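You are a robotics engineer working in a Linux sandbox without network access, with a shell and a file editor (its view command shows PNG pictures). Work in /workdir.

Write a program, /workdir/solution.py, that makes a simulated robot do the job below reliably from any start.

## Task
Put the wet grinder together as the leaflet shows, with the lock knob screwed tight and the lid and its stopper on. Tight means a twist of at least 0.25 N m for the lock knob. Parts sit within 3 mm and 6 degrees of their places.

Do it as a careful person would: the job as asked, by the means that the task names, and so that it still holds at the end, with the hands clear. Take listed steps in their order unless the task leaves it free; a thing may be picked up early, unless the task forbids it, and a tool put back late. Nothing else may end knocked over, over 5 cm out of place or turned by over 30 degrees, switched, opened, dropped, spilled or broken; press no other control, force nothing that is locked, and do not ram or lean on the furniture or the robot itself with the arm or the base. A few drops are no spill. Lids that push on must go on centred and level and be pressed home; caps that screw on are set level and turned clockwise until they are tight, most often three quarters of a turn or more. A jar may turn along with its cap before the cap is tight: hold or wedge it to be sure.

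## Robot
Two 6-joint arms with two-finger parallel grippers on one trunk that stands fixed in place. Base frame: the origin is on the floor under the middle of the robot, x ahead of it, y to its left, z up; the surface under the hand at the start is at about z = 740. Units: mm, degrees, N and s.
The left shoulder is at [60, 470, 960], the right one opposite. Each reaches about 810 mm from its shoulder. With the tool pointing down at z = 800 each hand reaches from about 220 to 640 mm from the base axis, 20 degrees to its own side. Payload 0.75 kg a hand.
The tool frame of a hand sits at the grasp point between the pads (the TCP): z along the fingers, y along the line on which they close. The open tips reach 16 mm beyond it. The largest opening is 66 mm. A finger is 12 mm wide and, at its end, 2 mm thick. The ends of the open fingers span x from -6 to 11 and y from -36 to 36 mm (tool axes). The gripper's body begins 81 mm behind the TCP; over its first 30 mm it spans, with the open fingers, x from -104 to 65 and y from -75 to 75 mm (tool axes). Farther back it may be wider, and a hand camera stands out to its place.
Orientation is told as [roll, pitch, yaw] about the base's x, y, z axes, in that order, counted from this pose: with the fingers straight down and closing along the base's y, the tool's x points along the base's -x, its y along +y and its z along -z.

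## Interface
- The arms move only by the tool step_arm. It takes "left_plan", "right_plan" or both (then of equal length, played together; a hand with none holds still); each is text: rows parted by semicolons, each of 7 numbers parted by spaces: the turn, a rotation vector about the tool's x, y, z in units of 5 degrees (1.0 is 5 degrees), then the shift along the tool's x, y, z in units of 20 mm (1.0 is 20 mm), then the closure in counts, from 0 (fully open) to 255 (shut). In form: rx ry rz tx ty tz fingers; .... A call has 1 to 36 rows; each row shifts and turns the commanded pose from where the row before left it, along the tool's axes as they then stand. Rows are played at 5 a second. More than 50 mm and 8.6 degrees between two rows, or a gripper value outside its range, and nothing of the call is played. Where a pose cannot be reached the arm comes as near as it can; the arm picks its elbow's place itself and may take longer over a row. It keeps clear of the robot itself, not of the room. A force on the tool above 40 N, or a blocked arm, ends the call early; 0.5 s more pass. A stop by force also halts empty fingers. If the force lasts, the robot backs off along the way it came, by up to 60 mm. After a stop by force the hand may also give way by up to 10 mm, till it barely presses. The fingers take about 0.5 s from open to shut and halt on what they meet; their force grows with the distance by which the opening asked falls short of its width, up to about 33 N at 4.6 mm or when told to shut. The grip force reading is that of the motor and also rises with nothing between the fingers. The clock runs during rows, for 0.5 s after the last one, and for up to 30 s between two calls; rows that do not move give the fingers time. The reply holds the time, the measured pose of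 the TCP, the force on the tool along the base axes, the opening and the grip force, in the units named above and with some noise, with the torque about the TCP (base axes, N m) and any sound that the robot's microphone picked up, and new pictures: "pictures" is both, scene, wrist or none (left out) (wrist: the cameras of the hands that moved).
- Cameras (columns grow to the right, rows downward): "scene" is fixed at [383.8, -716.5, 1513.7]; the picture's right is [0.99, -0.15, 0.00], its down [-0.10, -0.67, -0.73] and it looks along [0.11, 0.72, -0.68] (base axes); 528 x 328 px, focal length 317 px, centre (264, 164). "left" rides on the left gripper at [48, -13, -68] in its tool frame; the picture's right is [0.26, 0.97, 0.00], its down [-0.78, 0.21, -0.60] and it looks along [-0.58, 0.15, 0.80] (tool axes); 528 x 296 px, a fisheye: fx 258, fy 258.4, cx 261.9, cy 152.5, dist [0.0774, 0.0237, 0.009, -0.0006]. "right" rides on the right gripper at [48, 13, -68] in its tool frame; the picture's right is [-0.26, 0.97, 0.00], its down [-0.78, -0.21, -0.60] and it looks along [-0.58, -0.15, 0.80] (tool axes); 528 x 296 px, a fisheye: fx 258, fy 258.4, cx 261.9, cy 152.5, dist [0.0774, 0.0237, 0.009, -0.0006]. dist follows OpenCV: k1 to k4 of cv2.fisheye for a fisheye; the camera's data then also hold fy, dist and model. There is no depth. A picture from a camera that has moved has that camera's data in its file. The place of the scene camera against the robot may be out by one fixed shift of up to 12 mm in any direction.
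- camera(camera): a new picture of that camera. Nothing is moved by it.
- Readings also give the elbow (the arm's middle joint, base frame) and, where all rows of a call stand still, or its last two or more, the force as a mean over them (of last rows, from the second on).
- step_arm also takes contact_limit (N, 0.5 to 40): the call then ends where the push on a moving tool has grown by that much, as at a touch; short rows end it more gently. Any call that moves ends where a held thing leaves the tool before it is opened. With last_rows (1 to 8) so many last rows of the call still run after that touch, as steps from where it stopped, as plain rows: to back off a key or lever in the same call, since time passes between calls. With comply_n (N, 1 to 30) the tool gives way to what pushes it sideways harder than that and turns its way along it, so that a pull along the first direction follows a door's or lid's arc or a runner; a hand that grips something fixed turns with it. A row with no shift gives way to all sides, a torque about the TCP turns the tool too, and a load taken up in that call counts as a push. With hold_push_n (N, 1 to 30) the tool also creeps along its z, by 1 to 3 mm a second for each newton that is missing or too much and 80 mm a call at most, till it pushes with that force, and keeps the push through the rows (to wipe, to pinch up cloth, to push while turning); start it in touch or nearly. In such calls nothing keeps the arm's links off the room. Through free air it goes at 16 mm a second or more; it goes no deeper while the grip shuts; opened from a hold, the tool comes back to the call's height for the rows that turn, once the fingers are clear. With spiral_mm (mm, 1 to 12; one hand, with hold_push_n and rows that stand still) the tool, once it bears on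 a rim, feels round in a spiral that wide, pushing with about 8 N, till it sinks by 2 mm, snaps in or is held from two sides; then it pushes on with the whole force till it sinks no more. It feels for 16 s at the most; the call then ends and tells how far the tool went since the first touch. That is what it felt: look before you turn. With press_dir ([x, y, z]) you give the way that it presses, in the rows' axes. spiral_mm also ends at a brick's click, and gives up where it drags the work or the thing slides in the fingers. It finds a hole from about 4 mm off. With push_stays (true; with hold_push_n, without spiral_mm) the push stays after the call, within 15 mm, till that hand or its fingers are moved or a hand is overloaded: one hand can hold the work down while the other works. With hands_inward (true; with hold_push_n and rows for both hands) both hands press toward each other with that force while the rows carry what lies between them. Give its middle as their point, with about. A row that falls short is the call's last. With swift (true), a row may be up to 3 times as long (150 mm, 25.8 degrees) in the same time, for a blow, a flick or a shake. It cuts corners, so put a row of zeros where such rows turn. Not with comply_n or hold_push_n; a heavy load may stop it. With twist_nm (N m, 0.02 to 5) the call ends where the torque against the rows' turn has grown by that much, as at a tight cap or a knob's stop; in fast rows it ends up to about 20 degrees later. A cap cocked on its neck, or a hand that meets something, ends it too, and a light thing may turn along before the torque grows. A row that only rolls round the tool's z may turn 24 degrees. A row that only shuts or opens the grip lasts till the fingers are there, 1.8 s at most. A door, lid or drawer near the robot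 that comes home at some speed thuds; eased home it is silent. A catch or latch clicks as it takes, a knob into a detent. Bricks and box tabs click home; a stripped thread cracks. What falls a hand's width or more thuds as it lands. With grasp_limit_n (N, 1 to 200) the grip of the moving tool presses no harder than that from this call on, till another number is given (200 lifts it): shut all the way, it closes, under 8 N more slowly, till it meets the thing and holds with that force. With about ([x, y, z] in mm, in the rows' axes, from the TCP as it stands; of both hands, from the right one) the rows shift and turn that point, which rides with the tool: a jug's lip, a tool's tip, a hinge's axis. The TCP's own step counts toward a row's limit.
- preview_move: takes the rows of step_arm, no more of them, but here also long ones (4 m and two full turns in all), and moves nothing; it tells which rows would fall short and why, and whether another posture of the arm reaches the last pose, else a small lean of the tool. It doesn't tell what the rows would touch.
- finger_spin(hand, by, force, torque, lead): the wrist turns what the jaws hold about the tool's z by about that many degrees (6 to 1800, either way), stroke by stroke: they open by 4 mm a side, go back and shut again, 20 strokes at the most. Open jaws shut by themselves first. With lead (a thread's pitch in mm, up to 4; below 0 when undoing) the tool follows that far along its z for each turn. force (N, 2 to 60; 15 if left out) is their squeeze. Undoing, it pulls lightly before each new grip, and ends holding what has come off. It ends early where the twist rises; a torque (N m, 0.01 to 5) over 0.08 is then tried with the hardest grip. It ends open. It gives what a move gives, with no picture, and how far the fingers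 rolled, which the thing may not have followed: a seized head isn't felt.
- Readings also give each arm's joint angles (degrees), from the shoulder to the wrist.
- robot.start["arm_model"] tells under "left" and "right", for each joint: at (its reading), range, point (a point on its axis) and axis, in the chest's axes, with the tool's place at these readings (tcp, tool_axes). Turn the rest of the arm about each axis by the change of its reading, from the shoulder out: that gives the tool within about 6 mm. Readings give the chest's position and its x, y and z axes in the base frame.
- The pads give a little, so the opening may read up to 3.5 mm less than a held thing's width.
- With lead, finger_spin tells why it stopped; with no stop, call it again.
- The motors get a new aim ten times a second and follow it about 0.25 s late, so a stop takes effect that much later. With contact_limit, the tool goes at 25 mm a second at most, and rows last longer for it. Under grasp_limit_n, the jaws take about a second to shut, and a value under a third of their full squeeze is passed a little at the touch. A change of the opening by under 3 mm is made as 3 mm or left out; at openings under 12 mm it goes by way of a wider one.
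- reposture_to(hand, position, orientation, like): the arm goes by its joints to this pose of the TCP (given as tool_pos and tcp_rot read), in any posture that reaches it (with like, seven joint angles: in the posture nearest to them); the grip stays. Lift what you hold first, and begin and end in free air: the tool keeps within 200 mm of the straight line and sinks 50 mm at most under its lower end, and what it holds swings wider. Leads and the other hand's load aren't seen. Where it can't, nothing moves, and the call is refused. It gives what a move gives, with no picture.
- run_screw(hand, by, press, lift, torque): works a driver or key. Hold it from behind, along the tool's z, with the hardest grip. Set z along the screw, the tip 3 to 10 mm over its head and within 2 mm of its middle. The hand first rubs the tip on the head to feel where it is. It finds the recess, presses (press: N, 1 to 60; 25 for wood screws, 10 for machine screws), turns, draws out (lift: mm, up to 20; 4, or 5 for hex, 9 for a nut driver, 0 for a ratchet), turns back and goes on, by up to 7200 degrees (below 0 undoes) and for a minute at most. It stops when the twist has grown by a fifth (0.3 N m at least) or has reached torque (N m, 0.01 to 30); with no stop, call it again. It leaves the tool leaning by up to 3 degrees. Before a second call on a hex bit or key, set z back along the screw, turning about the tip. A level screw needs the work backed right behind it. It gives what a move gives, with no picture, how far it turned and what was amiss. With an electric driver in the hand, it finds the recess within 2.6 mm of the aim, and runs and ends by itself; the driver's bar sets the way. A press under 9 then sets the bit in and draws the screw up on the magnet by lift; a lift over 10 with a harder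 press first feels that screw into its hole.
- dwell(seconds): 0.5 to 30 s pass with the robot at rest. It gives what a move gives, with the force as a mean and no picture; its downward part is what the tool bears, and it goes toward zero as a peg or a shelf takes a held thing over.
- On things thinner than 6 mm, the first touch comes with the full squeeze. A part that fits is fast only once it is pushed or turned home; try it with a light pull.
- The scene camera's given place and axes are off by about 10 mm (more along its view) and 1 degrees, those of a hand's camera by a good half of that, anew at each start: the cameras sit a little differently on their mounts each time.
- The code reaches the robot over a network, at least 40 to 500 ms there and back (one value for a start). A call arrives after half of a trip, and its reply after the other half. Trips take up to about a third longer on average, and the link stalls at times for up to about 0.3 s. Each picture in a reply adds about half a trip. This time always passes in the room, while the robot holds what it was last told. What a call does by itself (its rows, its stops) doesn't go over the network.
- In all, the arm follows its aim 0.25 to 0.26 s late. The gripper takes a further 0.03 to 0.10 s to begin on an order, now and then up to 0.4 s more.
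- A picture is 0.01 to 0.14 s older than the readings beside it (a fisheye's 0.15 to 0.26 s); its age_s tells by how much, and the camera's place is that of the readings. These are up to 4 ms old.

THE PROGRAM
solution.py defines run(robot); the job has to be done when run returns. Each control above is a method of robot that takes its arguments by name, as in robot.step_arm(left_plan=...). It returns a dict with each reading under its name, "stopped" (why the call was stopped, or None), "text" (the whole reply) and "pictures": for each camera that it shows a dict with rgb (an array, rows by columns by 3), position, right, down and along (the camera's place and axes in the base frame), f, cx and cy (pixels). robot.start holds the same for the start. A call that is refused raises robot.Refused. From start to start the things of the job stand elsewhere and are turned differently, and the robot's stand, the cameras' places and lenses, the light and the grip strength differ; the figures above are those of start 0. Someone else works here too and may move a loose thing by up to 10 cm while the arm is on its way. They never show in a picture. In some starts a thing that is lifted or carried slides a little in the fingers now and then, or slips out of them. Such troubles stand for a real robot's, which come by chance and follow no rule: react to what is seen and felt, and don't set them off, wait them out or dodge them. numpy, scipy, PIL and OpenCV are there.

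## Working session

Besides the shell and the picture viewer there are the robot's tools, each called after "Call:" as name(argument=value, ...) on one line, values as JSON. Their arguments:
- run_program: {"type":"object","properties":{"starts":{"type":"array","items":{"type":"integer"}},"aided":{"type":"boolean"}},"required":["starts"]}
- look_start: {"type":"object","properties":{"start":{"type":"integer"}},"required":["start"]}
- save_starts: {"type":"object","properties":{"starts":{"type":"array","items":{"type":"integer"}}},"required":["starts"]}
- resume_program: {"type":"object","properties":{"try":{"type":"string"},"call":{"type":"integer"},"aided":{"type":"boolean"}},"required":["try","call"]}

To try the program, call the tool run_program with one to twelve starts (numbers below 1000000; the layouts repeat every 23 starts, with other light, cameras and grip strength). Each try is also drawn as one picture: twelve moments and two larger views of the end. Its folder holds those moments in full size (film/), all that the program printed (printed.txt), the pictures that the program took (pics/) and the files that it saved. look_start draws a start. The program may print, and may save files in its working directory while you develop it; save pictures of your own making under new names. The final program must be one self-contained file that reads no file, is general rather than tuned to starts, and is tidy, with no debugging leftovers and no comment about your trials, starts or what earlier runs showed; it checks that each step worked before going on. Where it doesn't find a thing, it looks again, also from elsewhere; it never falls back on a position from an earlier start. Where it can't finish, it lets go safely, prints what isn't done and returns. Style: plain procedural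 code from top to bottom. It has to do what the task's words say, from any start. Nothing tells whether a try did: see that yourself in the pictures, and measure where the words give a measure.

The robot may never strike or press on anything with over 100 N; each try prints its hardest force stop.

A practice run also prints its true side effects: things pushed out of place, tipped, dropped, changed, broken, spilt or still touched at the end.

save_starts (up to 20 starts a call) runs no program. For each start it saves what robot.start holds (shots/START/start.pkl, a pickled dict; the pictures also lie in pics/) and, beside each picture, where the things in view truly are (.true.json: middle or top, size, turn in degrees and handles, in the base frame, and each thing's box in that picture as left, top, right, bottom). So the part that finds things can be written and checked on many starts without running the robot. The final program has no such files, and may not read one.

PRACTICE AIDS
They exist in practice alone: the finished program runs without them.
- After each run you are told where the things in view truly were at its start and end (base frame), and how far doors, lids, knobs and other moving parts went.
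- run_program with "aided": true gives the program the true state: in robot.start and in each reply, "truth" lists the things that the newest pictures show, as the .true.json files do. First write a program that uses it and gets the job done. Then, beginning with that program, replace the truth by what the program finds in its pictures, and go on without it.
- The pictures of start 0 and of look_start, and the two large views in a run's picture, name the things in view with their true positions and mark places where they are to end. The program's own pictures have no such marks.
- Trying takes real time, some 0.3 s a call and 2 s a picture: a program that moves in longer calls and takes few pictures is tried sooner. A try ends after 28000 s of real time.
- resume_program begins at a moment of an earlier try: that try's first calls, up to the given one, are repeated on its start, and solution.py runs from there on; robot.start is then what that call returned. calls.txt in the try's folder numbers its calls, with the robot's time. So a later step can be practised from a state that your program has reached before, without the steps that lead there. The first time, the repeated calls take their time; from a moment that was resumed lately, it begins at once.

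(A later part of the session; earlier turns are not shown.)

```bash
cd /workdir && cat src/45_finding.py src/50_planning.py
```

```text
# ---------------------------------------------------------------- finding things

STEP = 4.0
GRID = np.stack(np.meshgrid(np.arange(120, 900, STEP), np.arange(-620, 760, STEP), indexing="ij"), -1)
SIGNS = {  # colour, height at which it is sought, turns to try, how far off a guess may be, share of a clear find
    "board": ("mat", 6, range(-30, 31, 5), 6, 0.1), "mat": ("mat", 6, range(-15, 16, 3), 8, 0.1),
    "leaflet": ("cream", 12, range(-20, 21, 4), 12, 0.35), "base": ("red", 126, range(0, 90, 15), 10, 0.37),
    "drum": ("stone", 23, [0], 10, 0.45), "lid": ("red", 87, [0], 5, 0.33),
    "roller": ("stone", 40, range(0, 360, 30), 6, 0.37), "wiper": ("teal", 55, range(0, 360, 10), 6, 0.42),
    "holder": ("cream", 45, range(0, 90, 22), 6, 0.37), "plate": ("cream", 10, [0], 4, 0.48),
    "stopper": ("red", 19, [0], 4, 0.45), "knob": ("black", 19, range(0, 60, 20), 4, 0.45),
    "ring": ("orange", 11, [0], 4, 0.45),
}
LYING = {  # how parts may lie that have fallen over
    "roller": [ry(-90), ry(54)], "holder": [ry(90), ry(90) @ rz(45)], "ring": [ry(90)], "stopper": [ry(134)],
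    "knob": [ry(44) @ rz(30)], "wiper": [rx(side * tilt) for tilt in (88, 65, 42) for side in (1, -1)],
}
LOOK_ALIKE = {  # turns that hardly change a part's looks
    "roller": [rz(180)], "wiper": [shift(78) @ rz(180)], "holder": [rz(90), shift(z=62) @ rx(180), shift(z=62) @ rx(180) @ rz(90)],
}


def toppled(pose):
    return angle(pose[:3, 2], UP) > 25


def support(points):
    """Height of the table or of the mat under each point."""
    height = np.full(len(points), TABLE)
    for name in ("board", "mat"):
        if name in state.poses:
            local = apply(inv(state.poses[name]), points)[:, :2]
            height[(np.abs(local) < shape_of(name).points[:, :2].max(0)).all(1)] = MAT
    return height


def set_down(name, pose):
    """The pose shifted up or down till the part rests on the table or a mat."""
    skin = apply(pose, shape_of(name).skin)
    return shift(z=(support(skin) - skin[:, 2]).max()) @ pose


def votes(colour, height, views):
    """For each spot of the grid at this height: the share of the pictures that show the colour rather than the table."""
    points = np.dstack([GRID, np.full(GRID.shape[:2], TABLE + height)]).astype(np.float32)
    yes, seen = np.zeros(GRID.shape[:2], np.float32), np.zeros(GRID.shape[:2], np.float32)
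    for view in views:
        smooth, pixels = cv2.GaussianBlur(view.rgb, (0, 0), 0.8), project(view, points)
        suits = likeness(colour, view.hand, smooth)
        if colour == "stone":
            grain = np.abs(np.log((view.rgb[..., 1] + 20.0) / (cv2.GaussianBlur(view.rgb[..., 1], (0, 0), 2) + 20.0)))
            suits = suits * between(cv2.medianBlur(grain.astype(np.float32), 5), 0.035, 9, 0.03)
        against = sum(likeness(other, view.hand, smooth) for other in ("wood", "mat") if other != colour)
        weight = sample(view.clear, pixels) * np.minimum(1, 300 / norm(points - view.pose[:3, 3])) ** 2
        yes += weight * sample((suits - 0.5 * against).astype(np.float32), pixels)
        seen += weight
    return yes / (seen + 0.3)


def guesses(name, views, lying, count):
    """Likely poses: where the colour's votes match the part's cross-section."""
    colour, height, turns = SIGNS[kind_of(name)][:3]
    shape = shape_of(name)
    lying = shift(z=-apply(lying, shape.skin)[:, 2].min()) @ lying
    top = apply(lying, shape.skin)[:, 2].max()
    if toppled(lying):
        height, turns = 4 + top / 2, range(0, 360, 20)
    tally = votes(colour, height, views)
    others = standing((name, "board", "racks", "mat"))
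    spots = np.c_[GRID.reshape(-1, 2), np.full(GRID.size // 2, TABLE + height)]
    tally[(distance(others, spots).reshape(tally.shape) < 2) & (tally > 0)] = 0
    tally[GRID[..., 0] < state.table_edge] = -0.3
    if colour == "mat":
        tally[(GRID[..., 1] > 100) != (name == "mat")] = -0.3
    elif "leaflet" in state.poses:
        tally[apply(inv(state.poses["leaflet"]), spots)[:, 0].reshape(tally.shape) > -10] *= 0.3
    half = int((shape.radius + norm(shape.middle[:2]) + 20) / STEP)
    offsets = (np.stack(np.mgrid[-half:half + 1, -half:half + 1], -1) * STEP).reshape(-1, 2)
    scores = []
    for turn in turns:
        away = np.min([local_distance(shape, apply(inv(rz(turn) @ lying), np.c_[offsets, np.full(len(offsets), z)]))
                       for z in (height - 8, height - 4, height)], 0).reshape(2 * half + 1, -1)
        platter = (norm(offsets).reshape(away.shape) < 78) & (name == "base")
        inside, halo = (away < 2) & ~platter, (away > 8) & (away < 20) | platter
        scores.append(cv2.filter2D(tally, -1, inside / inside.sum() - 0.8 * halo / halo.sum(), borderType=cv2.BORDER_REPLICATE))
    scores, places = np.array(scores), []
    while len(places) < count and scores.max() > 0.08:
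        gap = norm(GRID - GRID.reshape(-1, 2)[scores.max(0).argmax()])
        nearby = np.where(gap < 1.6 * norm(shape.middle[:2]) + 12, scores, -1)
        places.append([])
        while len(places[-1]) < 4 and nearby.max() > 0.5 * scores.max():
            k, i, j = np.unravel_index(nearby.argmax(), nearby.shape)
            places[-1].append(shift(*GRID[i, j], TABLE) @ rz(turns[k]) @ lying)
            nearby[np.abs(wrap(np.array(turns) - turns[k])) < 18] = -1
        scores[:, gap < 0.8 * shape.radius] = 0
    return places


def best_views(name, pose, views, count):
    """The nearest pictures that show a good part of a thing."""
    points = apply(pose, shape_of(name).skin[::9])
    worth = [sample(view.clear, project(view, points)).mean() / (norm(points - view.pose[:3, 3]).mean() + 50) for view in views]
    return [views[k] for k in np.argsort(worth)[::-1][:count] if worth[k] > 0]


def restings(name, pose):
    """The ways a part may rest at a place: level, or leaning on a mat's edge."""
    if name in ("board", "mat", "leaflet", "base"):
        return [pose]
    skin = apply(pose, shape_of(name).skin)
    raised = support(skin) > TABLE
    if raised.all() or not raised.any() or kind_of(name) in ("drum", "lid", "wiper"):
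        return [set_down(name, pose)]
    uphill = rz(heading(skin[raised].mean(0) - skin[~raised].mean(0)))
    steepest = min(45, 1000 / shape_of(name).radius)
    return [set_down(name, nudge(pose, skin.mean(0), np.r_[0, 0, 0, -tilt * uphill[:3, 1]])) for tilt in np.linspace(0, steepest, 4)]


def looseness(name, pose, reach):
    """How far a fit may go from a guess at a resting part."""
    radius = shape_of(name).radius
    if toppled(pose):
        return (reach, reach, 0.7 * reach) + (min(2 * reach, 600 / radius),) * 3
    edge = np.ptp(support(apply(pose, shape_of(name).skin))) > 0 and name not in ("board", "mat", "base")
    edge = edge or angle(pose[:3, 2], UP) > 5
    tilt = min(1.5 * reach, 300 / radius) if edge else 0.4
    spin = 0 if len(SIGNS[kind_of(name)][2]) == 1 else min(2 * reach, 500 / radius)
    return reach, reach, 2 if edge else 0.7, tilt, tilt, spin


def search(name, views):
    """The pose of a thing on the table that suits the pictures best, with the share of its edges found."""
    reach, clear = SIGNS[kind_of(name)][3:]
    best = (np.eye(4), 0.0)
    for widening, lying in product((1, 2), [np.eye(4)] + LYING.get(kind_of(name), [])):
        for place in guesses(name, views, lying, 2 if toppled(lying) else 3) if best[1] < clear else []:
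            if best[1] < clear:
                near = best_views(name, place[0], views, 5)
                results = [fit(name, pose, near, looseness(name, pose, widening * reach), rounds=2)
                           for guess in place for pose in restings(name, guess)]
                pose, share = max(results, key=lambda result: result[1])
                if share > 0.6 * best[1]:
                    best = max(best, refine(name, pose, best_views(name, pose, views, 9), reach / 2), key=lambda result: result[1])
    return best


def refine(name, pose, views, reach):
    """Fits a resting part again, also turned in the ways that look nearly the same."""
    pose, share = fit(name, pose, views, looseness(name, pose, reach))
    if name == "holder" and share < SIGNS[name][4]:
        pose = max((fit(name, pose @ rz(turn), views[:5], looseness(name, pose, 5)) for turn in (0, 22, 45, 68)), key=lambda result: result[1])[0]
    if kind_of(name) not in LOOK_ALIKE:
        return pose, share
    twins = [pose] + [pose @ turn for turn in LOOK_ALIKE[kind_of(name)] if toppled(pose) or not toppled(turn)]
    return max((fit(name, twin, views, looseness(name, pose, 1.5), rounds=2) for twin in twins), key=lambda result: result[1])


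def table_edge(views):
    """How far ahead the table begins: where the wood's share rises most."""
    wood = np.mean(votes("wood", 0, views)[:50] > 0.2, 1)
    return GRID[np.argmax(wood[4:] - wood[:-4]) + 2, 0, 0]


# ---------------------------------------------------------------- planning

ALL_ROUND = range(0, 360, 20)
GRIPS = {  # the pinch, its z toward the hand; directions of lean, width, depth for the fingertips, angles of lean, cost
    "post": [(shift(z=156), (-20, 0, 20), 15, 10, (30, 40, 50, 60), 0)],
    "drum": [(shift(z=54), ALL_ROUND, 26, 24, (20, 25), 0)],
    "lid": [(shift(z=80), ALL_ROUND, 48.4, 7.5, range(-10, 41, 10), 0)],
    "stopper": [(shift(z=23), ALL_ROUND, 18, 6.5, range(-30, 51, 10), 0),
                (shift(z=4) @ rx(180), ALL_ROUND, 37, 5.5, range(-30, 31, 15), 4)],
    "plate": [(shift(z=11.5), ALL_ROUND, 28, 4.8, range(-30, 51, 10), 0)],
    "ring": [(shift(z=7), ALL_ROUND, 23.8, 5.3, range(-40, 61, 10), 0)],
    "knob": [(shift(z=16), ALL_ROUND, 38.5, 8, range(-50, 61, 10), 0)],
    "holder": [(rz(turn) @ shift(27, 0, 56), (0, 180), 28.4, 26, range(-40, 71, 10), 0) for turn in range(0, 360, 90)]
              + [(rz(turn) @ shift(26, 0, 28) @ ry(90), (0, 180), 28.4, 7, range(-45, 46, 15), 4) for turn in range(0, 360, 90)],
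    "roller": [(shift(z=23), (90, 270), 50, 9, range(-40, 41, 10), 0),
               (shift(38) @ ry(90), ALL_ROUND, 17.2, 9, range(-30, 31, 15), 4)],
    "wiper": [(shift(u, 0, 62), (0, 180), 5, 62, range(-45, 46, 15), u / 30) for u in (35, 45)]
             + [(shift(66, 0, z), (90 + 90 * side,), 5, z, side * np.arange(30, 91, 15), 1) for z in (36, 48, 60) for side in (-1, 1)]
             + [(shift(3.8, 0, 48) @ rx(side) @ shift(z=2), (0, 180), 52, 6, range(-30, 31, 15), 4) for side in (-90, 90)],
}
ROUND = ("drum", "lid", "stopper", "plate", "ring", "knob")
HOVER = 50.0
NEAREST = 160.0
STAND = (190.0, 845.0)  # the arms keep out of the space that is both behind this x and under this z


def other(hand):
    return RIGHT if hand == LEFT else LEFT


def standing(without=()):
    return [(shape_of(name), pose) for name, pose in state.poses.items() if name not in without]


def carried(hand, q):
    """The arm's bodies and the part that it holds."""
    things = arm_things(hand, q, state.arms[hand].opening)
    if hand in state.held:
        name, grasp = state.held[hand]
        things.append((shape_of(name), true_tool(hand, q) @ grasp))
    return things


def obstacles(hand):
    """What the arm must keep clear of: the things on the table, the other arm and what that holds."""
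    return standing() + carried(other(hand), state.arms[other(hand)].q)


def gap(moving, things, reach=30.0):
    """The least distance between the moving (shape, pose) bodies and the things, the table or the robot's stand."""
    points = np.concatenate([apply(pose, shape.skin) for shape, pose in moving])
    low, high = points.min(0), points.max(0)
    middles = [apply(pose, shape.middle) for shape, pose in things]
    near = [thing for thing, middle in zip(things, middles) if norm(middle - middle.clip(low, high)) < thing[0].radius + reach]
    return min(distance(near, points, reach).min(), low[2] - TABLE, (points[:, ::2] - STAND).max(1).min())


def hand_things(tool, opening):
    return [(state.shapes["palm"], tool)] + [(state.shapes["finger"], pose) for pose in finger_poses(tool, opening)]


def grips_of(name):
    """The ways to hold a part: the tool's pose in the part's frame before and after closing, the width, and a cost."""
    kind = kind_of(name)
    if kind not in state.grips:
        state.grips[kind] = []
        for pinch, azimuths, width, depth, leans, cost in GRIPS[kind]:
            for azimuth, lean, skew in product(azimuths, leans, (0, -15, 15) if kind == "holder" else (0,)):
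                beyond = (depth - 5.2 * abs(np.sin(np.radians(lean)))) / max(np.cos(np.radians(lean)), 0.1)
                pads = shift(-0.5 if kind == "knob" else -3.2, 0, min(beyond, 5 if skew else 10) - 16)
                tool, closed = (pinch @ pointing((0, 0, 0), azimuth + turn, lean) @ pads for turn in (skew, 0))
                skin = np.concatenate([apply(pose, shape.skin) for shape, pose in hand_things(tool, width + 6 + abs(skew) / 3)])
                if local_distance(shape_of(name), skin).min() > 0.5:
                    extra = (lean / (90 if kind in ("wiper", "post") else 30)) ** 2 + abs(skew) / 2
                    state.grips[kind].append(SimpleNamespace(tool=tool, closed=closed, width=width, cost=cost + extra,
                                                             up=pinch[:3, 2] @ closed[:3, :3]))
    return state.grips[kind]


def strain(hand, tools):
    """How awkward each tool pose is for the arm; infinite where it cannot be reached."""
    q = joints_for(hand, tools)
    cost = (np.maximum(0, 68 - q[..., 2]) / 22) ** 2 + (q[..., 3] / 60) ** 2 + ((q[..., 4] - 70) / 70) ** 2 + (q[..., 5] / 140) ** 4
    cost += (np.maximum(0, 34 - q[..., 2]) / 4) ** 2 + np.maximum(0, 1.5 - slack(q) / 5) ** 2
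    for failed in state.tried:
        cost += 6 * (norm(tools[..., :3, 3] - failed[:3, 3]) < 25) * (np.abs(tools - failed)[..., :3, :3].max((-1, -2)) < 0.3)
    wrist = tools[..., 0, 3] - HAND_LENGTH * tools[..., 0, 2]
    return np.where((slack(q) > 1) & (wrist > NEAREST + 10), cost, np.inf)


def raised(poses, height):
    return poses + (shift(z=height) - np.eye(4))


def way_off(tools):
    """The way up and off a part, square to the line on which the fingers close."""
    return unit(UP - tools[..., :3, 1] * tools[..., 2:3, 1])


def backed(tools, height):
    moved = tools.copy()
    moved[..., :3, 3] += height * way_off(tools)
    return moved


def grip_costs(hand, name, poses, rise):
    """Cost of each grip at each pose of a part, if the arm can also raise it from there."""
    grips = grips_of(name)
    tools = np.array(poses)[:, None] @ np.array([grip.tool for grip in grips])
    costs = (strain(hand, tools) + strain(hand, backed(tools, rise))) / 2 + [grip.cost for grip in grips] + (tools[..., 2, 1] / 0.4) ** 2
    if name == "knob" and hand == LEFT:
        costs[:, [angle(grip.tool[:3, 2], -UP) > 1 for grip in grips]] += 3
    smooth = np.abs(joints_for(hand, tools) - joints_for(hand, backed(tools, rise))).max(-1) < 60
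    return np.where(smooth & (np.abs(tools[..., 2, 1]) < 0.85) & (tools[..., 2, 2] < 0.2), costs, np.inf)


def crowding(hand, tool, width, things, rise):
    """Cost for coming close to things on the way down to a tool pose, and the opening to come with."""
    for spare, cost in ((24, 0), (14, 0.7), (8, 2)):
        opening = min(width + spare, FULL_OPENING)
        bodies = [arm_things(hand, joints_for(hand, backed(tool, z)), opening) for z in (0, 0.4 * rise, rise)]
        body = min(gap(arm[:2], things, 20) for arm in bodies)
        if body < 6:
            break
        tips = gap(bodies[0][2:], things, 6)
        higher = min(gap([(shape, frame(z * way_off(tool)) @ pose) for shape, pose in bodies[0][2:]], things, 6) for z in (5, 0.4 * rise, rise))
        if tips > 0.5 and higher > 2.5:
            return cost + ((20 - body) / 8) ** 2 + ((6 - higher) / 2.5) ** 2, opening
    return np.inf, FULL_OPENING


def twins_of(name, pose):
    """Poses in which a part is the same as in this one."""
    kind = kind_of(name)
    turns = ALL_ROUND if kind in ROUND else (0, 180) if kind == "holder" else (0,)
    return [pose @ rx(turn) for turn in (-12, 0, 12)] if kind == "roller" else [pose @ rz(turn) for turn in turns]


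def plan_carry(hand, name, start, goals, rise, tries=60):
    """The best grip for taking a part from start to one of the goals, with its cost, or None."""
    things, grips = standing([name]), grips_of(name)
    costs = grip_costs(hand, name, [start], HOVER) + grip_costs(hand, name, goals, rise)
    best, known = None, {}
    for k, g in zip(*np.unravel_index(np.argsort(costs, None), costs.shape)):
        if not costs[k, g] < (best.cost if best else np.inf) or tries <= 0:
            break
        if g not in known:
            known[g], tries = crowding(hand, start @ grips[g].tool, grips[g].width, things, HOVER), tries - 1
        if costs[k, g] + known[g][0] < (best.cost if best else np.inf):
            at_goal, tries = crowding(hand, goals[k] @ grips[g].tool, grips[g].width, things, rise), tries - 1
            cost = costs[k, g] + known[g][0] + at_goal[0]
            if cost < (best.cost if best else np.inf):
                best = SimpleNamespace(cost=cost, grip=grips[g], goal=goals[k], opening=known[g][1], release=at_goal[1])
    return best


def free_spots(name):
    """Level, free places on the table between the arms, the handiest first."""
    skin, things = shape_of(name).skin, standing((name, "board", "racks", "mat"))
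    foot, radius = norm(skin[skin[:, 2] < 5, :2]).max() + 5, norm(skin[:, :2]).max()
    racks = [(shape_of("racks"), state.poses["racks"])] if "racks" in state.poses else []
    spots = []
    for x, y in product(np.arange(max(state.table_edge + 12, STAND[0] + 35) + foot, 560, 8), range(-230, 200, 6)):
        heights = support(np.c_[circle(foot, 16) + (x, y), np.zeros(16)])
        far = np.array([norm((x, y) - SHOULDER[hand][:2]) for hand in HANDS])
        if np.ptp(heights) == 0 and far.max() < 730 and distance(racks, np.array([[x, y, MAT + 2]]), 99).min() > foot + 3:
            free = distance(things, np.array([[x, y, heights[0] + z] for z in (10, 40, 70)]), 150).min() - radius
            cost = (np.maximum(0, far - 520) ** 2).sum() / 60 ** 2 + (max(0, 80 - free) / 30) ** 2 + (max(0, 300 - x) / 30) ** 2
            if free > 14:
                spots.append((cost, x, y))
    chosen = []
    for _, x, y in sorted(spots):
        if all(np.hypot(x - u, y - v) > 22 for u, v in chosen):
            chosen.append((x, y))
    return chosen


def plan_relay(name, goals, rise):
    """A place where the right hand can put a part down and the left hand can take it on to a goal."""
    turns = range(0, 180, 15) if name == "holder" else (0,)
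    start = state.poses[name]
    onward, fetch = grip_costs(LEFT, name, goals, rise).min(0), grip_costs(RIGHT, name, [start], HOVER)
    places = [set_down(name, shift(x, y) @ rz(turn)) for x, y in free_spots(name)[:20] for turn in turns]
    bounds = [(onward + grip_costs(LEFT, name, [place], HOVER)).min() + (fetch + grip_costs(RIGHT, name, twins_of(name, place), HOVER)).min()
              for place in places]
    best, tried = None, 0
    for k in np.argsort(bounds):
        if not bounds[k] < (best.total - 1 if best else np.inf) or (best and tried > 12):
            break
        tried += 1
        second = plan_carry(LEFT, name, places[k], goals, rise, 14)
        first = second and plan_carry(RIGHT, name, start, twins_of(name, places[k]), HOVER, 30)
        if first and first.cost + second.cost < (best.total if best else np.inf):
            best = SimpleNamespace(total=first.cost + second.cost, give=first, take=None)
    return best


def handy_grips(hand, name, poses, rise, count):
    """The best few grips for a part at one of the poses."""
    things, grips, found = standing([name]), grips_of(name), {}
    costs = grip_costs(hand, name, poses, rise)
    for k, g in zip(*np.unravel_index(np.argsort(costs, None)[:90], costs.shape)):
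        if np.isfinite(costs[k, g]) and g not in found and len(found) < count:
            cost, opening = crowding(hand, poses[k] @ grips[g].tool, grips[g].width, things, rise)
            if np.isfinite(cost):
                found[g] = SimpleNamespace(cost=costs[k, g] + cost, grip=grips[g], goal=poses[k], opening=opening, release=opening)
    return list(found.values())


def hands_apart(give, take, width):
    """The least gap between two hands on one part, as the one comes and the other leaves."""
    wide, backs = min(width + 22, FULL_OPENING), [shift(z=-back) for back in (0, 20, 45)]
    cases = [(hand_things(give @ back, wide), hand_things(take, width)) for back in backs]
    cases += [(hand_things(take @ back, wide), hand_things(give, width)) for back in backs]
    return min(distance(still, np.concatenate([apply(pose, shape.skin) for shape, pose in moving])).min() for moving, still in cases)


def meeting_place(name, give, take):
    """The cost and the pose of a part at which both arms can hold it by these tool poses."""
    rest = frame(rotation=state.poses[name][:3, :3])
    turns = np.array([rz(yaw) @ ry(tilt) @ rz(spin) for yaw in range(0, 360, 20) for tilt in (0, 30, 60, 90)
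                      for spin in range(0, 360 if tilt else 1, 45)])
    poses = np.concatenate([shift(x, y, z) @ turns for x in (300, 380) for y in (-110, -30) for z in (940, 1040)])
    poses = poses @ rz(-heading(rest[:3, 1])) @ rest
    costs = sum(strain(hand, poses @ tool @ shift(z=-back)) for hand, tool in ((RIGHT, give), (LEFT, take)) for back in (0, HOVER)) / 2
    costs += (angle(poses[:, :3, :3] @ rest[2, :3], UP) / (20 if toppled(rest) and kind_of(name) == "roller" else 50)) ** 2
    things = standing([name])
    for k in np.argsort(costs)[:40]:
        if np.isfinite(costs[k]):
            right, left = ([arm_things(hand, joints_for(hand, poses[k] @ tool @ shift(z=-back)), FULL_OPENING) for back in (0, HOVER)]
                           for hand, tool in ((RIGHT, give), (LEFT, take)))
            if min([gap(arm, things, 40) for arm in right + left] + [gap(right[0][:1], left[0], 40), gap(left[0][:1], right[0], 40)]) > 35:
                return costs[k], poses[k]
    return np.inf, None


def plan_handover(name, goals, rise):
    """The right hand's grip from which the left can best take a part on to a goal, and where they meet."""
    gives = handy_grips(RIGHT, name, [state.poses[name]], HOVER, 50)
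    twins = [rx(turn) for turn in range(-120, 121, 30)] if kind_of(name) == "roller" else [np.eye(4)]
    pairs = []
    for give, take, twin in product(gives, handy_grips(LEFT, name, goals, rise, 20), twins):
        if 55 < angle(give.grip.tool[:3, 2], (twin @ take.grip.tool)[:3, 2]) < 150:
            pairs.append((give.cost + take.cost, give, take, twin))
    best, tried = None, 0
    for cost, give, take, twin in sorted(pairs, key=lambda pair: pair[0]):
        if best and (tried > 25 or cost > best.total):
            break
        apart = hands_apart(give.grip.tool, twin @ take.grip.tool, take.grip.width)
        if apart > 5:
            more, place = meeting_place(name, give.grip.tool, twin @ take.grip.tool)
            cost, tried = cost + more + (max(0, 15 - apart) / 4) ** 2, tried + 1
            if cost < (best.total if best else np.inf):
                best = SimpleNamespace(total=cost, give=give, take=take, twin=twin, place=place)
    return best


def plan_transfer(name, goals, rise):
    """How the right hand can best bring a part over: by way of the table, or from hand to hand."""
    relay = None if kind_of(name) in ("roller", "wiper") else plan_relay(name, goals, rise)
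    handover = plan_handover(name, goals, rise) if relay is None or name == "holder" else None
    return min(filter(None, (relay, handover)), key=lambda plan: plan.total, default=None)


def plan_drag():
    """How far to draw the base toward the left arm, which cannot reach over the post from above where it stands."""
    base, shape = state.poses["base"], shape_of("base")
    outline = apply(base, np.r_[shape.skin, shape.skin[shape.skin[:, 2] < 14] * (1, 1, 0.3)])
    things = standing(("base", "post"))
    free, choices = distance(things, outline).min(), []
    for slant in range(-40, 21, 5):
        for length in range(0, 240, 6):
            step = -length * line_of_sight(bearing(LEFT, base[:3, 3]) - slant, 0)
            if distance(things, outline + step).min() < min(9, free - 0.5) or base[0, 3] + step[0] < state.table_edge + 140:
                break
            far = norm((base[:3, 3] + step - SHOULDER[LEFT])[:2])
            choices.append(((max(0, far - 490) / 15) ** 2 + (slant / 20) ** 2 + length / 40, step))
    return min(choices, key=lambda choice: choice[0], default=(0, np.zeros(3)))[1]
```

```bash
cd /workdir && cat src/55_travel.py src/60_survey.py src/65_handling.py
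```

```text
# ---------------------------------------------------------------- travelling and looking

MARGIN = 25.0
LEVERS = np.array([10.0, 11.0, 8.0, 4.0, 4.0, 2.0])


def room(hand, q, things):
    """How far the arm is from the things, the trunk and the bounds of its work space."""
    moving = carried(hand, q)
    x, y, z = np.array([apply(moving[1][1], (0, 0, depth)) for depth in (0, -HAND_LENGTH)]).T
    return min(gap(moving, things), x.min() - NEAREST + MARGIN, 780 - np.abs(y).max(), 1500 - z.max())


def righted(hand, q, allowed):
    """Joint angles changed so that a heavy part, which would swing in the fingers, leans no more than allowed."""
    if not state.arms[hand].load:
        return q
    tool = true_tool(hand, q)
    axis = tool[:3, :3] @ state.arms[hand].up
    return joints_for(hand, nudge(tool, tool[:3, 3], np.r_[0, 0, 0, unit(np.cross(axis, UP)) * max(0, angle(axis, UP) - allowed)]))


def way_between(hand, a, b):
    """Joint angles along the straight way from a to b."""
    allowed = max(angle(true_tool(hand, q)[:3, :3] @ state.arms[hand].up, UP) for q in (a, b)) + 2
    return np.array([righted(hand, q, allowed) for q in np.linspace(a, b, int(norm((b - a) * LEVERS) / 20) + 2)])


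def passable(hand, a, b, things, ends, widening):
    """Whether the way between two sets of joint angles keeps its margin, which may shrink toward tight ends."""
    way = way_between(hand, a, b)
    if slack(way).min() < min(0, slack(a), slack(b)) - 0.1 or np.abs(np.diff(way, axis=0)).max() > 15:
        return False
    if not all(can_lift(hand, q) for q in way[np.maximum.accumulate(way[:, 1]) - way[:, 1] > 1.5] if state.arms[hand].load):
        return False
    for k in np.argsort(np.arange(len(way)) * 0.618 % 1)[::-1]:
        needed = min([MARGIN] + [free - 1.5 + widening * norm((way[k] - end) * LEVERS) for end, free in ends])
        if room(hand, way[k], things) < needed:
            return False
    return True


def route(hand, goal, widening, count):
    """Corners of a free way to these joint angles, or None; count places are tried as corners."""
    start, things = state.arms[hand].q, obstacles(hand)
    ends = [(start, max(room(hand, start, things), -3)), (goal, room(hand, goal, things))]
    if ends[1][1] < 1:
        return None
    if passable(hand, start, goal, things, ends, widening):
        return [start, goal]
    nodes = []
    for q in (start, goal):
        tool = true_tool(hand, q)
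        nodes += [joints_for(hand, pose) for z in (30, 70, 130, 200) for pose in (raised(tool, z), tool @ shift(z=-z))]
        nodes += [q - (0, up, out, 0, 0, 0) for up, out in ((8, 0), (20, 0), (35, 0), (20, -15), (40, -30))]
    for share, width in state.random.uniform((-0.2, 0.2), (1.2, 1.3), (count, 2)):
        nodes.append(start + np.clip(share, 0, 1) * (goal - start) + width * state.random.normal((0, -18, 5, 0, 0, 0), (15, 14, 18, 12, 20, 15)))
    nodes = [righted(hand, q, 1) for q in nodes]
    nodes = [start, goal] + [q for q in nodes if slack(q) > 1 and room(hand, q, things) > min(MARGIN, ends[0][1], ends[1][1])]
    lengths, checked = norm((np.array(nodes)[:, None] - nodes) * LEVERS), set()
    lengths += 40 + count * (lengths / 400) ** 2
    while len(checked) < 1.5 * count:
        before = dijkstra(lengths, indices=1, return_predecessors=True)[1]
        if before[0] < 0:
            break
        chain = [0]
        while chain[-1] != 1:
            chain.append(before[chain[-1]])
        for a, b in zip(chain, chain[1:]):
            if (a, b) not in checked:
                checked.add((a, b))
                if not passable(hand, nodes[a], nodes[b], things, ends, widening):
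                    lengths[a, b] = lengths[b, a] = np.inf
                    break
        else:
            return [nodes[k] for k in chain]
    return None


def travel(hand, *poses):
    """Takes the tool to the first of the poses to which there is a free way."""
    arm, goals = state.arms[hand], [joints_for(hand, pose) for pose in poses]
    steady(hand)
    for (widening, count), goal in product(((0.08, 90), (0.01, 90), (0.01, 400)), goals):
        corners = slack(goal) >= 0 and route(hand, goal, widening, count)
        if corners:
            way = np.concatenate([way_between(hand, a, b) for a, b in zip(corners, corners[1:])])
            if follow(hand, timed(hand, way, 0.6 if arm.load else 1))["stopped"] or np.abs(arm.q - goal).max() > 6:
                relax(hand)
                state.tried.append(true_tool(hand, goal))
                raise Trouble("the %s arm was stopped on its way" % hand)
            return
    state.tried += poses
    raise Trouble("no free way for the %s arm" % hand)


def park(hand):
    place = (300, -SENSE[hand] * 400, 1080)
    if norm(tool_pose(hand)[:3, 3] - place) > 20:
        travel(hand, pointing(place, bearing(hand, place), 5))


def pictures(*hands):
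    """New pictures from the cameras of these hands, at rest."""
    reply = play({hand: [state.arms[hand].aim] * 2 for hand in hands}, pictures="wrist")
    return [make_view(hand, reply["pictures"][hand]) for hand in hands]


def viewpoints(hand, points, direction, away, things):
    """The best tool poses from which the camera sees the points, from about so far away and about along a direction."""
    middle, eye, sight = np.mean(points, 0), lens(hand)[:3, 3], unit((-0.42, -0.12 * SENSE[hand], 0.9))
    turns = np.array([pointing(middle, bearing(hand, middle) + azimuth, lean, spin) for azimuth in range(-90, 91, 15)
                      for lean in range(0, 106, 15) for spin in range(-150, 151, 30)])
    scales = np.array([1.0, 1.25, 1.6, 2.1])
    tools = np.concatenate([turns @ frame(-eye - away * scale * sight) for scale in scales])
    costs = 0.5 * strain(hand, tools) + np.repeat(3 * (scales - 1), len(turns))
    costs += (angle(tools[:, :3, :3] @ sight, direction) / 20) ** 2 + norm((joints_for(hand, tools) - state.arms[hand].q) * LEVERS) / 1500
    found = []
    for k in np.argsort(costs)[:1500]:
        if np.isinf(costs[k]) or len(found) > 40 or (len(found) > 3 and costs[k] > min(found)[0]):
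            break
        if room(hand, joints_for(hand, tools[k]), things) > MARGIN:
            found.append((costs[k] + 12 * (1 - unhidden(things, points, apply(tools[k], eye)).mean()), k))
    return [tools[k] for _, k in sorted(found)[:4]]


def line_of_sight(azimuth, dip):
    return (rz(azimuth) @ ry(dip))[:3, 0]


def look(hand, points, direction, away):
    travel(hand, *viewpoints(hand, points, direction, away, obstacles(hand)))
    return pictures(hand)[0]


# ---------------------------------------------------------------- surveying the table

SURVEY = {  # place of the tool, direction of its lean from the arm's own, lean, spin
    LEFT: [((300, 330, 1090), 0, 5, 0), ((330, 520, 980), -10, 10, 60), ((330, 540, 940), 30, 25, 140),
           ((480, 440, 1000), 35, 20, 70), ((520, 440, 960), -35, 35, -20), ((620, 380, 960), -30, 50, -110),
           ((450, 400, 1000), 0, 0, -160), ((380, 330, 1060), -40, 25, -130), ((420, 200, 1090), 20, 10, -60),
           ((480, 180, 1080), 30, 45, 10), ((440, 60, 1080), -10, 35, 60), ((330, 190, 1090), 0, 5, 20),
           ((300, 300, 1030), -10, 10, 30)],
    RIGHT: [((300, -330, 1050), 0, 5, 0), ((330, -520, 960), 10, 10, -60), ((330, -500, 920), -30, 25, -140),
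            ((480, -420, 960), -35, 20, -70), ((520, -420, 920), 35, 35, 20), ((620, -340, 940), 30, 50, 110),
            ((450, -350, 960), 0, 0, 160), ((380, -300, 1000), 40, 25, 130), ((520, -240, 1040), -20, 10, 60),
            ((620, -220, 1020), -10, 45, -10), ((440, -220, 1030), 10, 25, -60), ((320, -240, 980), 10, 5, -50),
            ((290, -110, 990), 0, 10, 70)],
}
THINGS = ("board", "mat", "leaflet", "base", "drum", "lid", "roller 1", "roller 2", "wiper 1", "wiper 2", "holder",
          "plate", "stopper", "knob", "ring")


def survey():
    """Takes pictures of the table with both hands, from above all that stands on it."""
    views = []
    for stations in zip(*SURVEY.values()):
        paths = {}
        for hand, (place, azimuth, lean, spin) in zip(SURVEY, stations):
            goal = joints_for(hand, pointing(place, bearing(hand, place) + azimuth, lean, spin))
            paths[hand] = timed(hand, [state.arms[hand].aim, goal])
        count = max(map(len, paths.values()))
        if play({hand: path + path[-1:] * (count - len(path)) for hand, path in paths.items()})["stopped"]:
            raise Trouble("an arm was stopped while looking round")
        views += pictures(*HANDS)
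    return views


def turn_to_vents(pose, views):
    """The base's pose turned so that its x axis, along which the post's flat lies, runs through the vents."""
    y, z = np.meshgrid(np.arange(-26, 27, 2.0), np.arange(28, 82.0))
    patch, evidence = np.dstack([np.full_like(y, 122), y, z]), np.zeros(2)
    for quarter in range(4):
        face = apply(pose @ rz(90 * quarter), patch)
        for view in views:
            way, pixels = view.pose[:3, 3] - face[27, 13], project(view, face)
            sharpness = unit(way) @ (pose @ rz(90 * quarter))[:3, 0] * view.focal[0] / norm(way)
            if sharpness > 0.35 and sample(view.clear, pixels).min() > 0.9:
                rows = sample(view.rgb.astype(np.float32), pixels).mean(1)
                light = np.log(rows.sum(1) + 30)
                ripple = np.std((light - np.convolve(light, np.ones(9) / 9, "same"))[5:-5])
                red = np.percentile(likeness("red", view.hand, rows), 70)
                evidence[quarter % 2] += sharpness ** 2 * np.clip(red * ripple / 0.03 - 1, -1, 1)
    return pose if evidence[0] > evidence[1] else pose @ rz(90)


def note(name, pose):
    state.poses[name] = pose
    if name == "base":
        state.poses.update({"post": pose}, **{part: pose @ seat for part, seat in state.mounted.items()})
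    if name == "board":
        state.poses["racks"] = pose
    if name == "leaflet":
        state.poses["leaflet 2"], state.poses["leaflet 3"] = pose @ shift(y=-200), pose @ shift(y=200)


def nearer_hand(point):
    return LEFT if point[1] > 0 else RIGHT


def look_around(point, away, turn=0):
    """Pictures of a place from three sides."""
    hand = nearer_hand(point)
    park(other(hand))
    set_grip(hand, OPEN)
    spots = np.c_[circle(60, 8), np.zeros(8)] + point
    return [look(hand, spots, line_of_sight(bearing(hand, point) + turn + azimuth, 60), away) for azimuth in (-100, 20, 140)]


def find(name, views):
    """Finds a thing in the pictures; where they leave a doubt it looks closer, and then all over the table."""
    places = [(x, y, TABLE + 30) for y in (-250, 0, 400) for x in (380, 620)]
    state.poses.pop(name, None)
    for attempt in range(5):
        pose, share = search(name, views)
        if share > SIGNS[kind_of(name)][4] - 0.04 * (attempt + 1):
            return note(name, turn_to_vents(pose, views) if name == "base" else pose)
        if attempt % 2 == 0 and share > 0.15:
            views = views + look_around(apply(pose, shape_of(name).middle), 150 + shape_of(name).radius, 40 * attempt)
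        else:
            views = [view for place in places for view in look_around(np.array(place), 280, 40 * attempt)]
    raise Trouble("the %s was not found" % name)


def find_again(name):
    """Looks for a part that has moved or fallen, and at the things near it, which it may have pushed."""
    place = state.lost[name]
    views = look_around(place, 200 + shape_of(name).radius)
    for near in [near for near in THINGS if near in state.poses and near not in ("leaflet", "base", "mat", *state.mounted)]:
        pose, clear = state.poses[near], SIGNS[kind_of(near)][4]
        if local_distance(shape_of(near), apply(inv(pose), [place]))[0] < 120:
            pose, share = fit(near, pose, views, looseness(near, pose, 5))
            if share < 0.6 * clear:
                pose, share = search(near, views)
            if share > 0.75 * clear:
                note(near, pose)
    find(name, views)


def take_stock():
    """Calibrates both arms and their cameras, and finds everything on the table."""
    views = survey()
    calibrate(views)
    balance_colours(views)
    find_jaws(views)
    state.table_edge = table_edge(views)
    doubtful = []
    for name in THINGS:
        pose, share = search(name, views)
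        if share > 0:
            note(name, turn_to_vents(pose, views) if name == "base" else pose)
        if share < SIGNS[kind_of(name)][4] - 0.04 and name not in ("board", "mat", "leaflet"):
            doubtful.append(name)
    for name in doubtful:
        find(name, views)


# ---------------------------------------------------------------- picking up and putting down

WEIGHTS = {"drum": 14.0, "roller": 4.7, "lid": 1.0}


def move(hand, goal, pace=0.5):
    """A straight move that is not meant to touch anything."""
    reply = glide(hand, goal, pace)
    if reply["stopped"]:
        raise Trouble("the %s arm was stopped: %s" % (hand, reply["stopped"]))


def lose(name, reason):
    """Gives up a part's known pose, keeping only where to look for it."""
    state.lost[name] = state.poses.pop(name)[:3, 3]
    raise Trouble(reason)


def confirm(hand, name):
    """Fits a resting part to a new picture; if it is not where it was, its place is forgotten."""
    pose, share = fit(name, state.poses[name], pictures(hand), looseness(name, state.poses[name], 4))
    if share < 0.4 * SIGNS[kind_of(name)][4]:
        lose(name, "the %s is not where it was" % name)
    note(name, pose)


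def measure_grasp(hand, views):
    """Fits the held part's pose in the hand, whose own camera sees a wiper only edge on."""
    name, grasp = state.held[hand]
    spread = (5, 1, 5, 2, 7, 2) if len(views) > 1 else (1, 0.3, 1, 0.4, 1, 0.4) if kind_of(name) == "wiper" else (3, 1, 3, 2, 5, 2)
    state.held[hand] = name, fit(name, grasp, views, spread, hand, pivot=inv(grasp)[:3, 3])[0]


def close_on(hand, name, grip):
    """Shuts the fingers and checks by their opening that they have the part."""
    set_grip(hand, SHUT, grasp_limit_n=10 if name == "ring" else 200)
    hold_still(hand, 4)
    if not -5 < state.arms[hand].opening - grip.width < 4:
        open_to(hand, grip.width + 14)
        state.tried.append(tool_pose(hand))
        raise Trouble("the %s hand did not get hold of the %s" % (hand, name))


def check_arrival(hand, goal, allowed):
    if norm(offset(hand, goal, (0, 0, 0))[:3]) > allowed:
        relax(hand)
        state.tried.append(goal)
        raise Trouble("the %s hand was held up short of its goal" % hand)


def take_as_held(hand, name, pose, grip):
    """Notes a part as held; the closing fingers have centred it between them."""
    slip = inv(pose @ grip.tool) @ tool_pose(hand)
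    state.held[hand] = name, shift(-slip[0, 3], 0, -slip[2, 3]) @ inv(grip.closed)
    state.arms[hand].up = grip.up
    set_load(hand, WEIGHTS.get(kind_of(name), 0.0))


def pick_up(hand, name, plan):
    set_grip(hand, OPEN)
    travel(hand, backed(state.poses[name] @ plan.grip.tool, HOVER))
    confirm(hand, name)
    state.arms[hand].grip = closure_for(plan.opening)
    move(hand, backed(state.poses[name] @ plan.grip.tool, 20))
    confirm(hand, name)
    goal = state.poses[name] @ plan.grip.tool
    settle(hand, backed(goal, 20), tolerance=(1.5, 1.5, 5), tries=3)
    descend(hand, goal, step=5, tolerance=1.0, up=way_off(goal))
    settle(hand, goal, tolerance=(1.2, 1.2, 1), tries=4)
    check_arrival(hand, goal, 6)
    close_on(hand, name, plan.grip)
    state.origins[hand] = state.poses.pop(name)
    take_as_held(hand, name, state.origins[hand], plan.grip)
    move(hand, raised(tool_pose(hand), HOVER), 0.3)
    measure_grasp(hand, pictures(hand))


def let_go(hand, opening, rise):
    """Takes the part's weight off the arm, opens the fingers and raises them off the part."""
    name, grasp = state.held.pop(hand)
    state.poses[name] = tool_pose(hand) @ grasp
    set_load(hand, 0.0)
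    open_to(hand, opening)
    move(hand, raised(tool_pose(hand), rise), 0.4)


def put_down(hand, place, opening):
    """Stands the held part on the table."""
    name = state.held[hand][0]
    travel(hand, raised(place @ inv(state.held[hand][1]), HOVER))
    measure_grasp(hand, pictures(hand))
    goal = place @ inv(state.held[hand][1])
    move(hand, raised(goal, 14))
    descend(hand, raised(goal, -5), step=3, push=3, tolerance=2)
    check_arrival(hand, goal, 18 if kind_of(name) == "wiper" else 10)
    let_go(hand, opening, HOVER)
    state.poses[name] = set_down(name, frame(state.poses[name][:3, 3], place[:3, :3]))


def put_aside(hand):
    """Stands the held part where it came from, or wherever else the hand can put it."""
    name, grasp = state.held[hand]
    places = [set_down(name, shift(x, y) @ rz(turn)) for x, y in free_spots(name) for turn in range(0, 360, 30)]
    places = np.array(([state.origins[hand]] if hand in state.origins else []) + places).reshape(-1, 4, 4)
    tools = places @ inv(grasp)
    costs = strain(hand, tools) + strain(hand, raised(tools, HOVER)) + 5 * (np.arange(len(places)) > 0)
    for k in np.argsort(costs)[:min(60, np.isfinite(costs).sum())]:
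        cost, opening = crowding(hand, tools[k], state.arms[hand].opening, standing(), HOVER)
        if np.isfinite(cost):
            return put_down(hand, places[k], opening)
    raise Trouble("no place to put the %s down" % name)


def hand_over(name, plan):
    """The right hand holds its part out, and the left hand takes it."""
    travel(RIGHT, plan.place @ inv(state.held[RIGHT][1]))
    measure_grasp(RIGHT, pictures(RIGHT))
    part, grip = tool_pose(RIGHT) @ state.held[RIGHT][1] @ plan.twin, plan.take.grip
    set_grip(LEFT, OPEN)
    travel(LEFT, part @ grip.tool @ shift(z=-HOVER))
    for back in (22, 0):
        seen, share = fit(name, part, pictures(LEFT), (3, 3, 3, 1.5, 1.5, 1.5))
        part = seen if share > 0.2 else part
        state.arms[LEFT].grip = closure_for(grip.width + 20)
        move(LEFT, part @ grip.tool @ shift(z=-back), 0.3)
    settle(LEFT, part @ grip.tool, tolerance=(1, 1, 1))
    check_arrival(LEFT, part @ grip.tool, 6)
    close_on(LEFT, name, grip)
    take_as_held(LEFT, name, part, grip)
    del state.held[RIGHT]
    state.origins.clear()
    set_load(RIGHT, 0.0)
    relax(LEFT)
    open_to(RIGHT, grip.width + 20)
    move(RIGHT, tool_pose(RIGHT) @ shift(z=-HOVER), 0.4)
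    measure_grasp(LEFT, pictures(LEFT))


def locate_base():
    """Fits the base to pictures that the free hands take from both sides."""
    base, views = state.poses["base"], []
    for hand, azimuth in product([hand for hand in HANDS if hand not in state.held], (-25, 35)):
        sight = line_of_sight(bearing(hand, base[:3, 3]) + azimuth, 35)
        views.append(look(hand, apply(base, [(0, 0, z) for z in (140, 180, 220)]) - 20 * sight, sight, 240))
    pose, share = fit("base", base, views, (5, 5, 0.7, 0.3, 0.3, 9))
    if share < 0.45:
        for name in ["post", *state.mounted]:
            state.poses.pop(name)
        try:
            find("base", views)
            pose = state.poses["base"]
        finally:
            note("base", base)
        if state.mounted:
            pose = min((pose @ rz(turn) for turn in range(0, 360, 90)), key=lambda turned: angle(turned[:3, 0], base[:3, 0]))
    note("base", pose)
    pose = fit("base", pose, views, (2, 2, 0.7, 0.3, 0.3, 2))[0]
    note("base", fit("post", pose, views, (1.5, 1.5, 0.7, 0.2, 0.2, 0))[0])
    state.lost.pop("base", None)


def draw_base(step):
    """Slides the base by its post, low down so that it cannot tip."""
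    base, arm = state.poses["base"], state.arms[LEFT]
    turned_base = frame(base[:3, 3]) @ rz(heading(-step))
    plan = plan_carry(LEFT, "post", turned_base, [frame(step) @ turned_base], 10)
    if plan is None:
        raise Trouble("no way to take hold of the post")
    grip = turned_base @ plan.grip.tool
    set_grip(LEFT, OPEN)
    travel(LEFT, grip @ shift(z=-70))
    seen, share = fit("post", base, pictures(LEFT), (4, 4, 0.7, 0.2, 0.2, 0))
    if share < 0.2:
        raise Trouble("the base is not where it was")
    grip = frame(seen[:3, 3] - base[:3, 3]) @ grip
    move(LEFT, grip)
    settle(LEFT, grip, tolerance=(1.5, 1.5, 2), tries=3)
    close_on(LEFT, "post", plan.grip)
    for _ in range(int(norm(step) / 5) + 20):
        gone = (tool_pose(LEFT) - grip)[:3, 3] @ unit(step)
        if gone > norm(step) - 3:
            break
        change = joints_for(LEFT, frame(unit(step) * min(gone + 12, norm(step))) @ grip) - arm.q
        if play({LEFT: timed_again(LEFT, np.linspace(arm.aim, arm.aim + 0.8 * change, 3)[1:])})["stopped"]:
            break
    note("base", frame((tool_pose(LEFT) - grip)[:3, 3] * (1, 1, 0)) @ seen)
    open_to(LEFT, FULL_OPENING)
    move(LEFT, tool_pose(LEFT) @ shift(z=-70))


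def bring_base_near():
    """Draws the base into the left arm's reach; it may turn as it slides, so this goes by short pulls."""
    for attempt in range(6):
        locate_base()
        step = plan_drag()
        if norm(step) < 20 or attempt == 5:
            return
        park(RIGHT)
        draw_base(step / np.ceil(norm(step) / 100))
```

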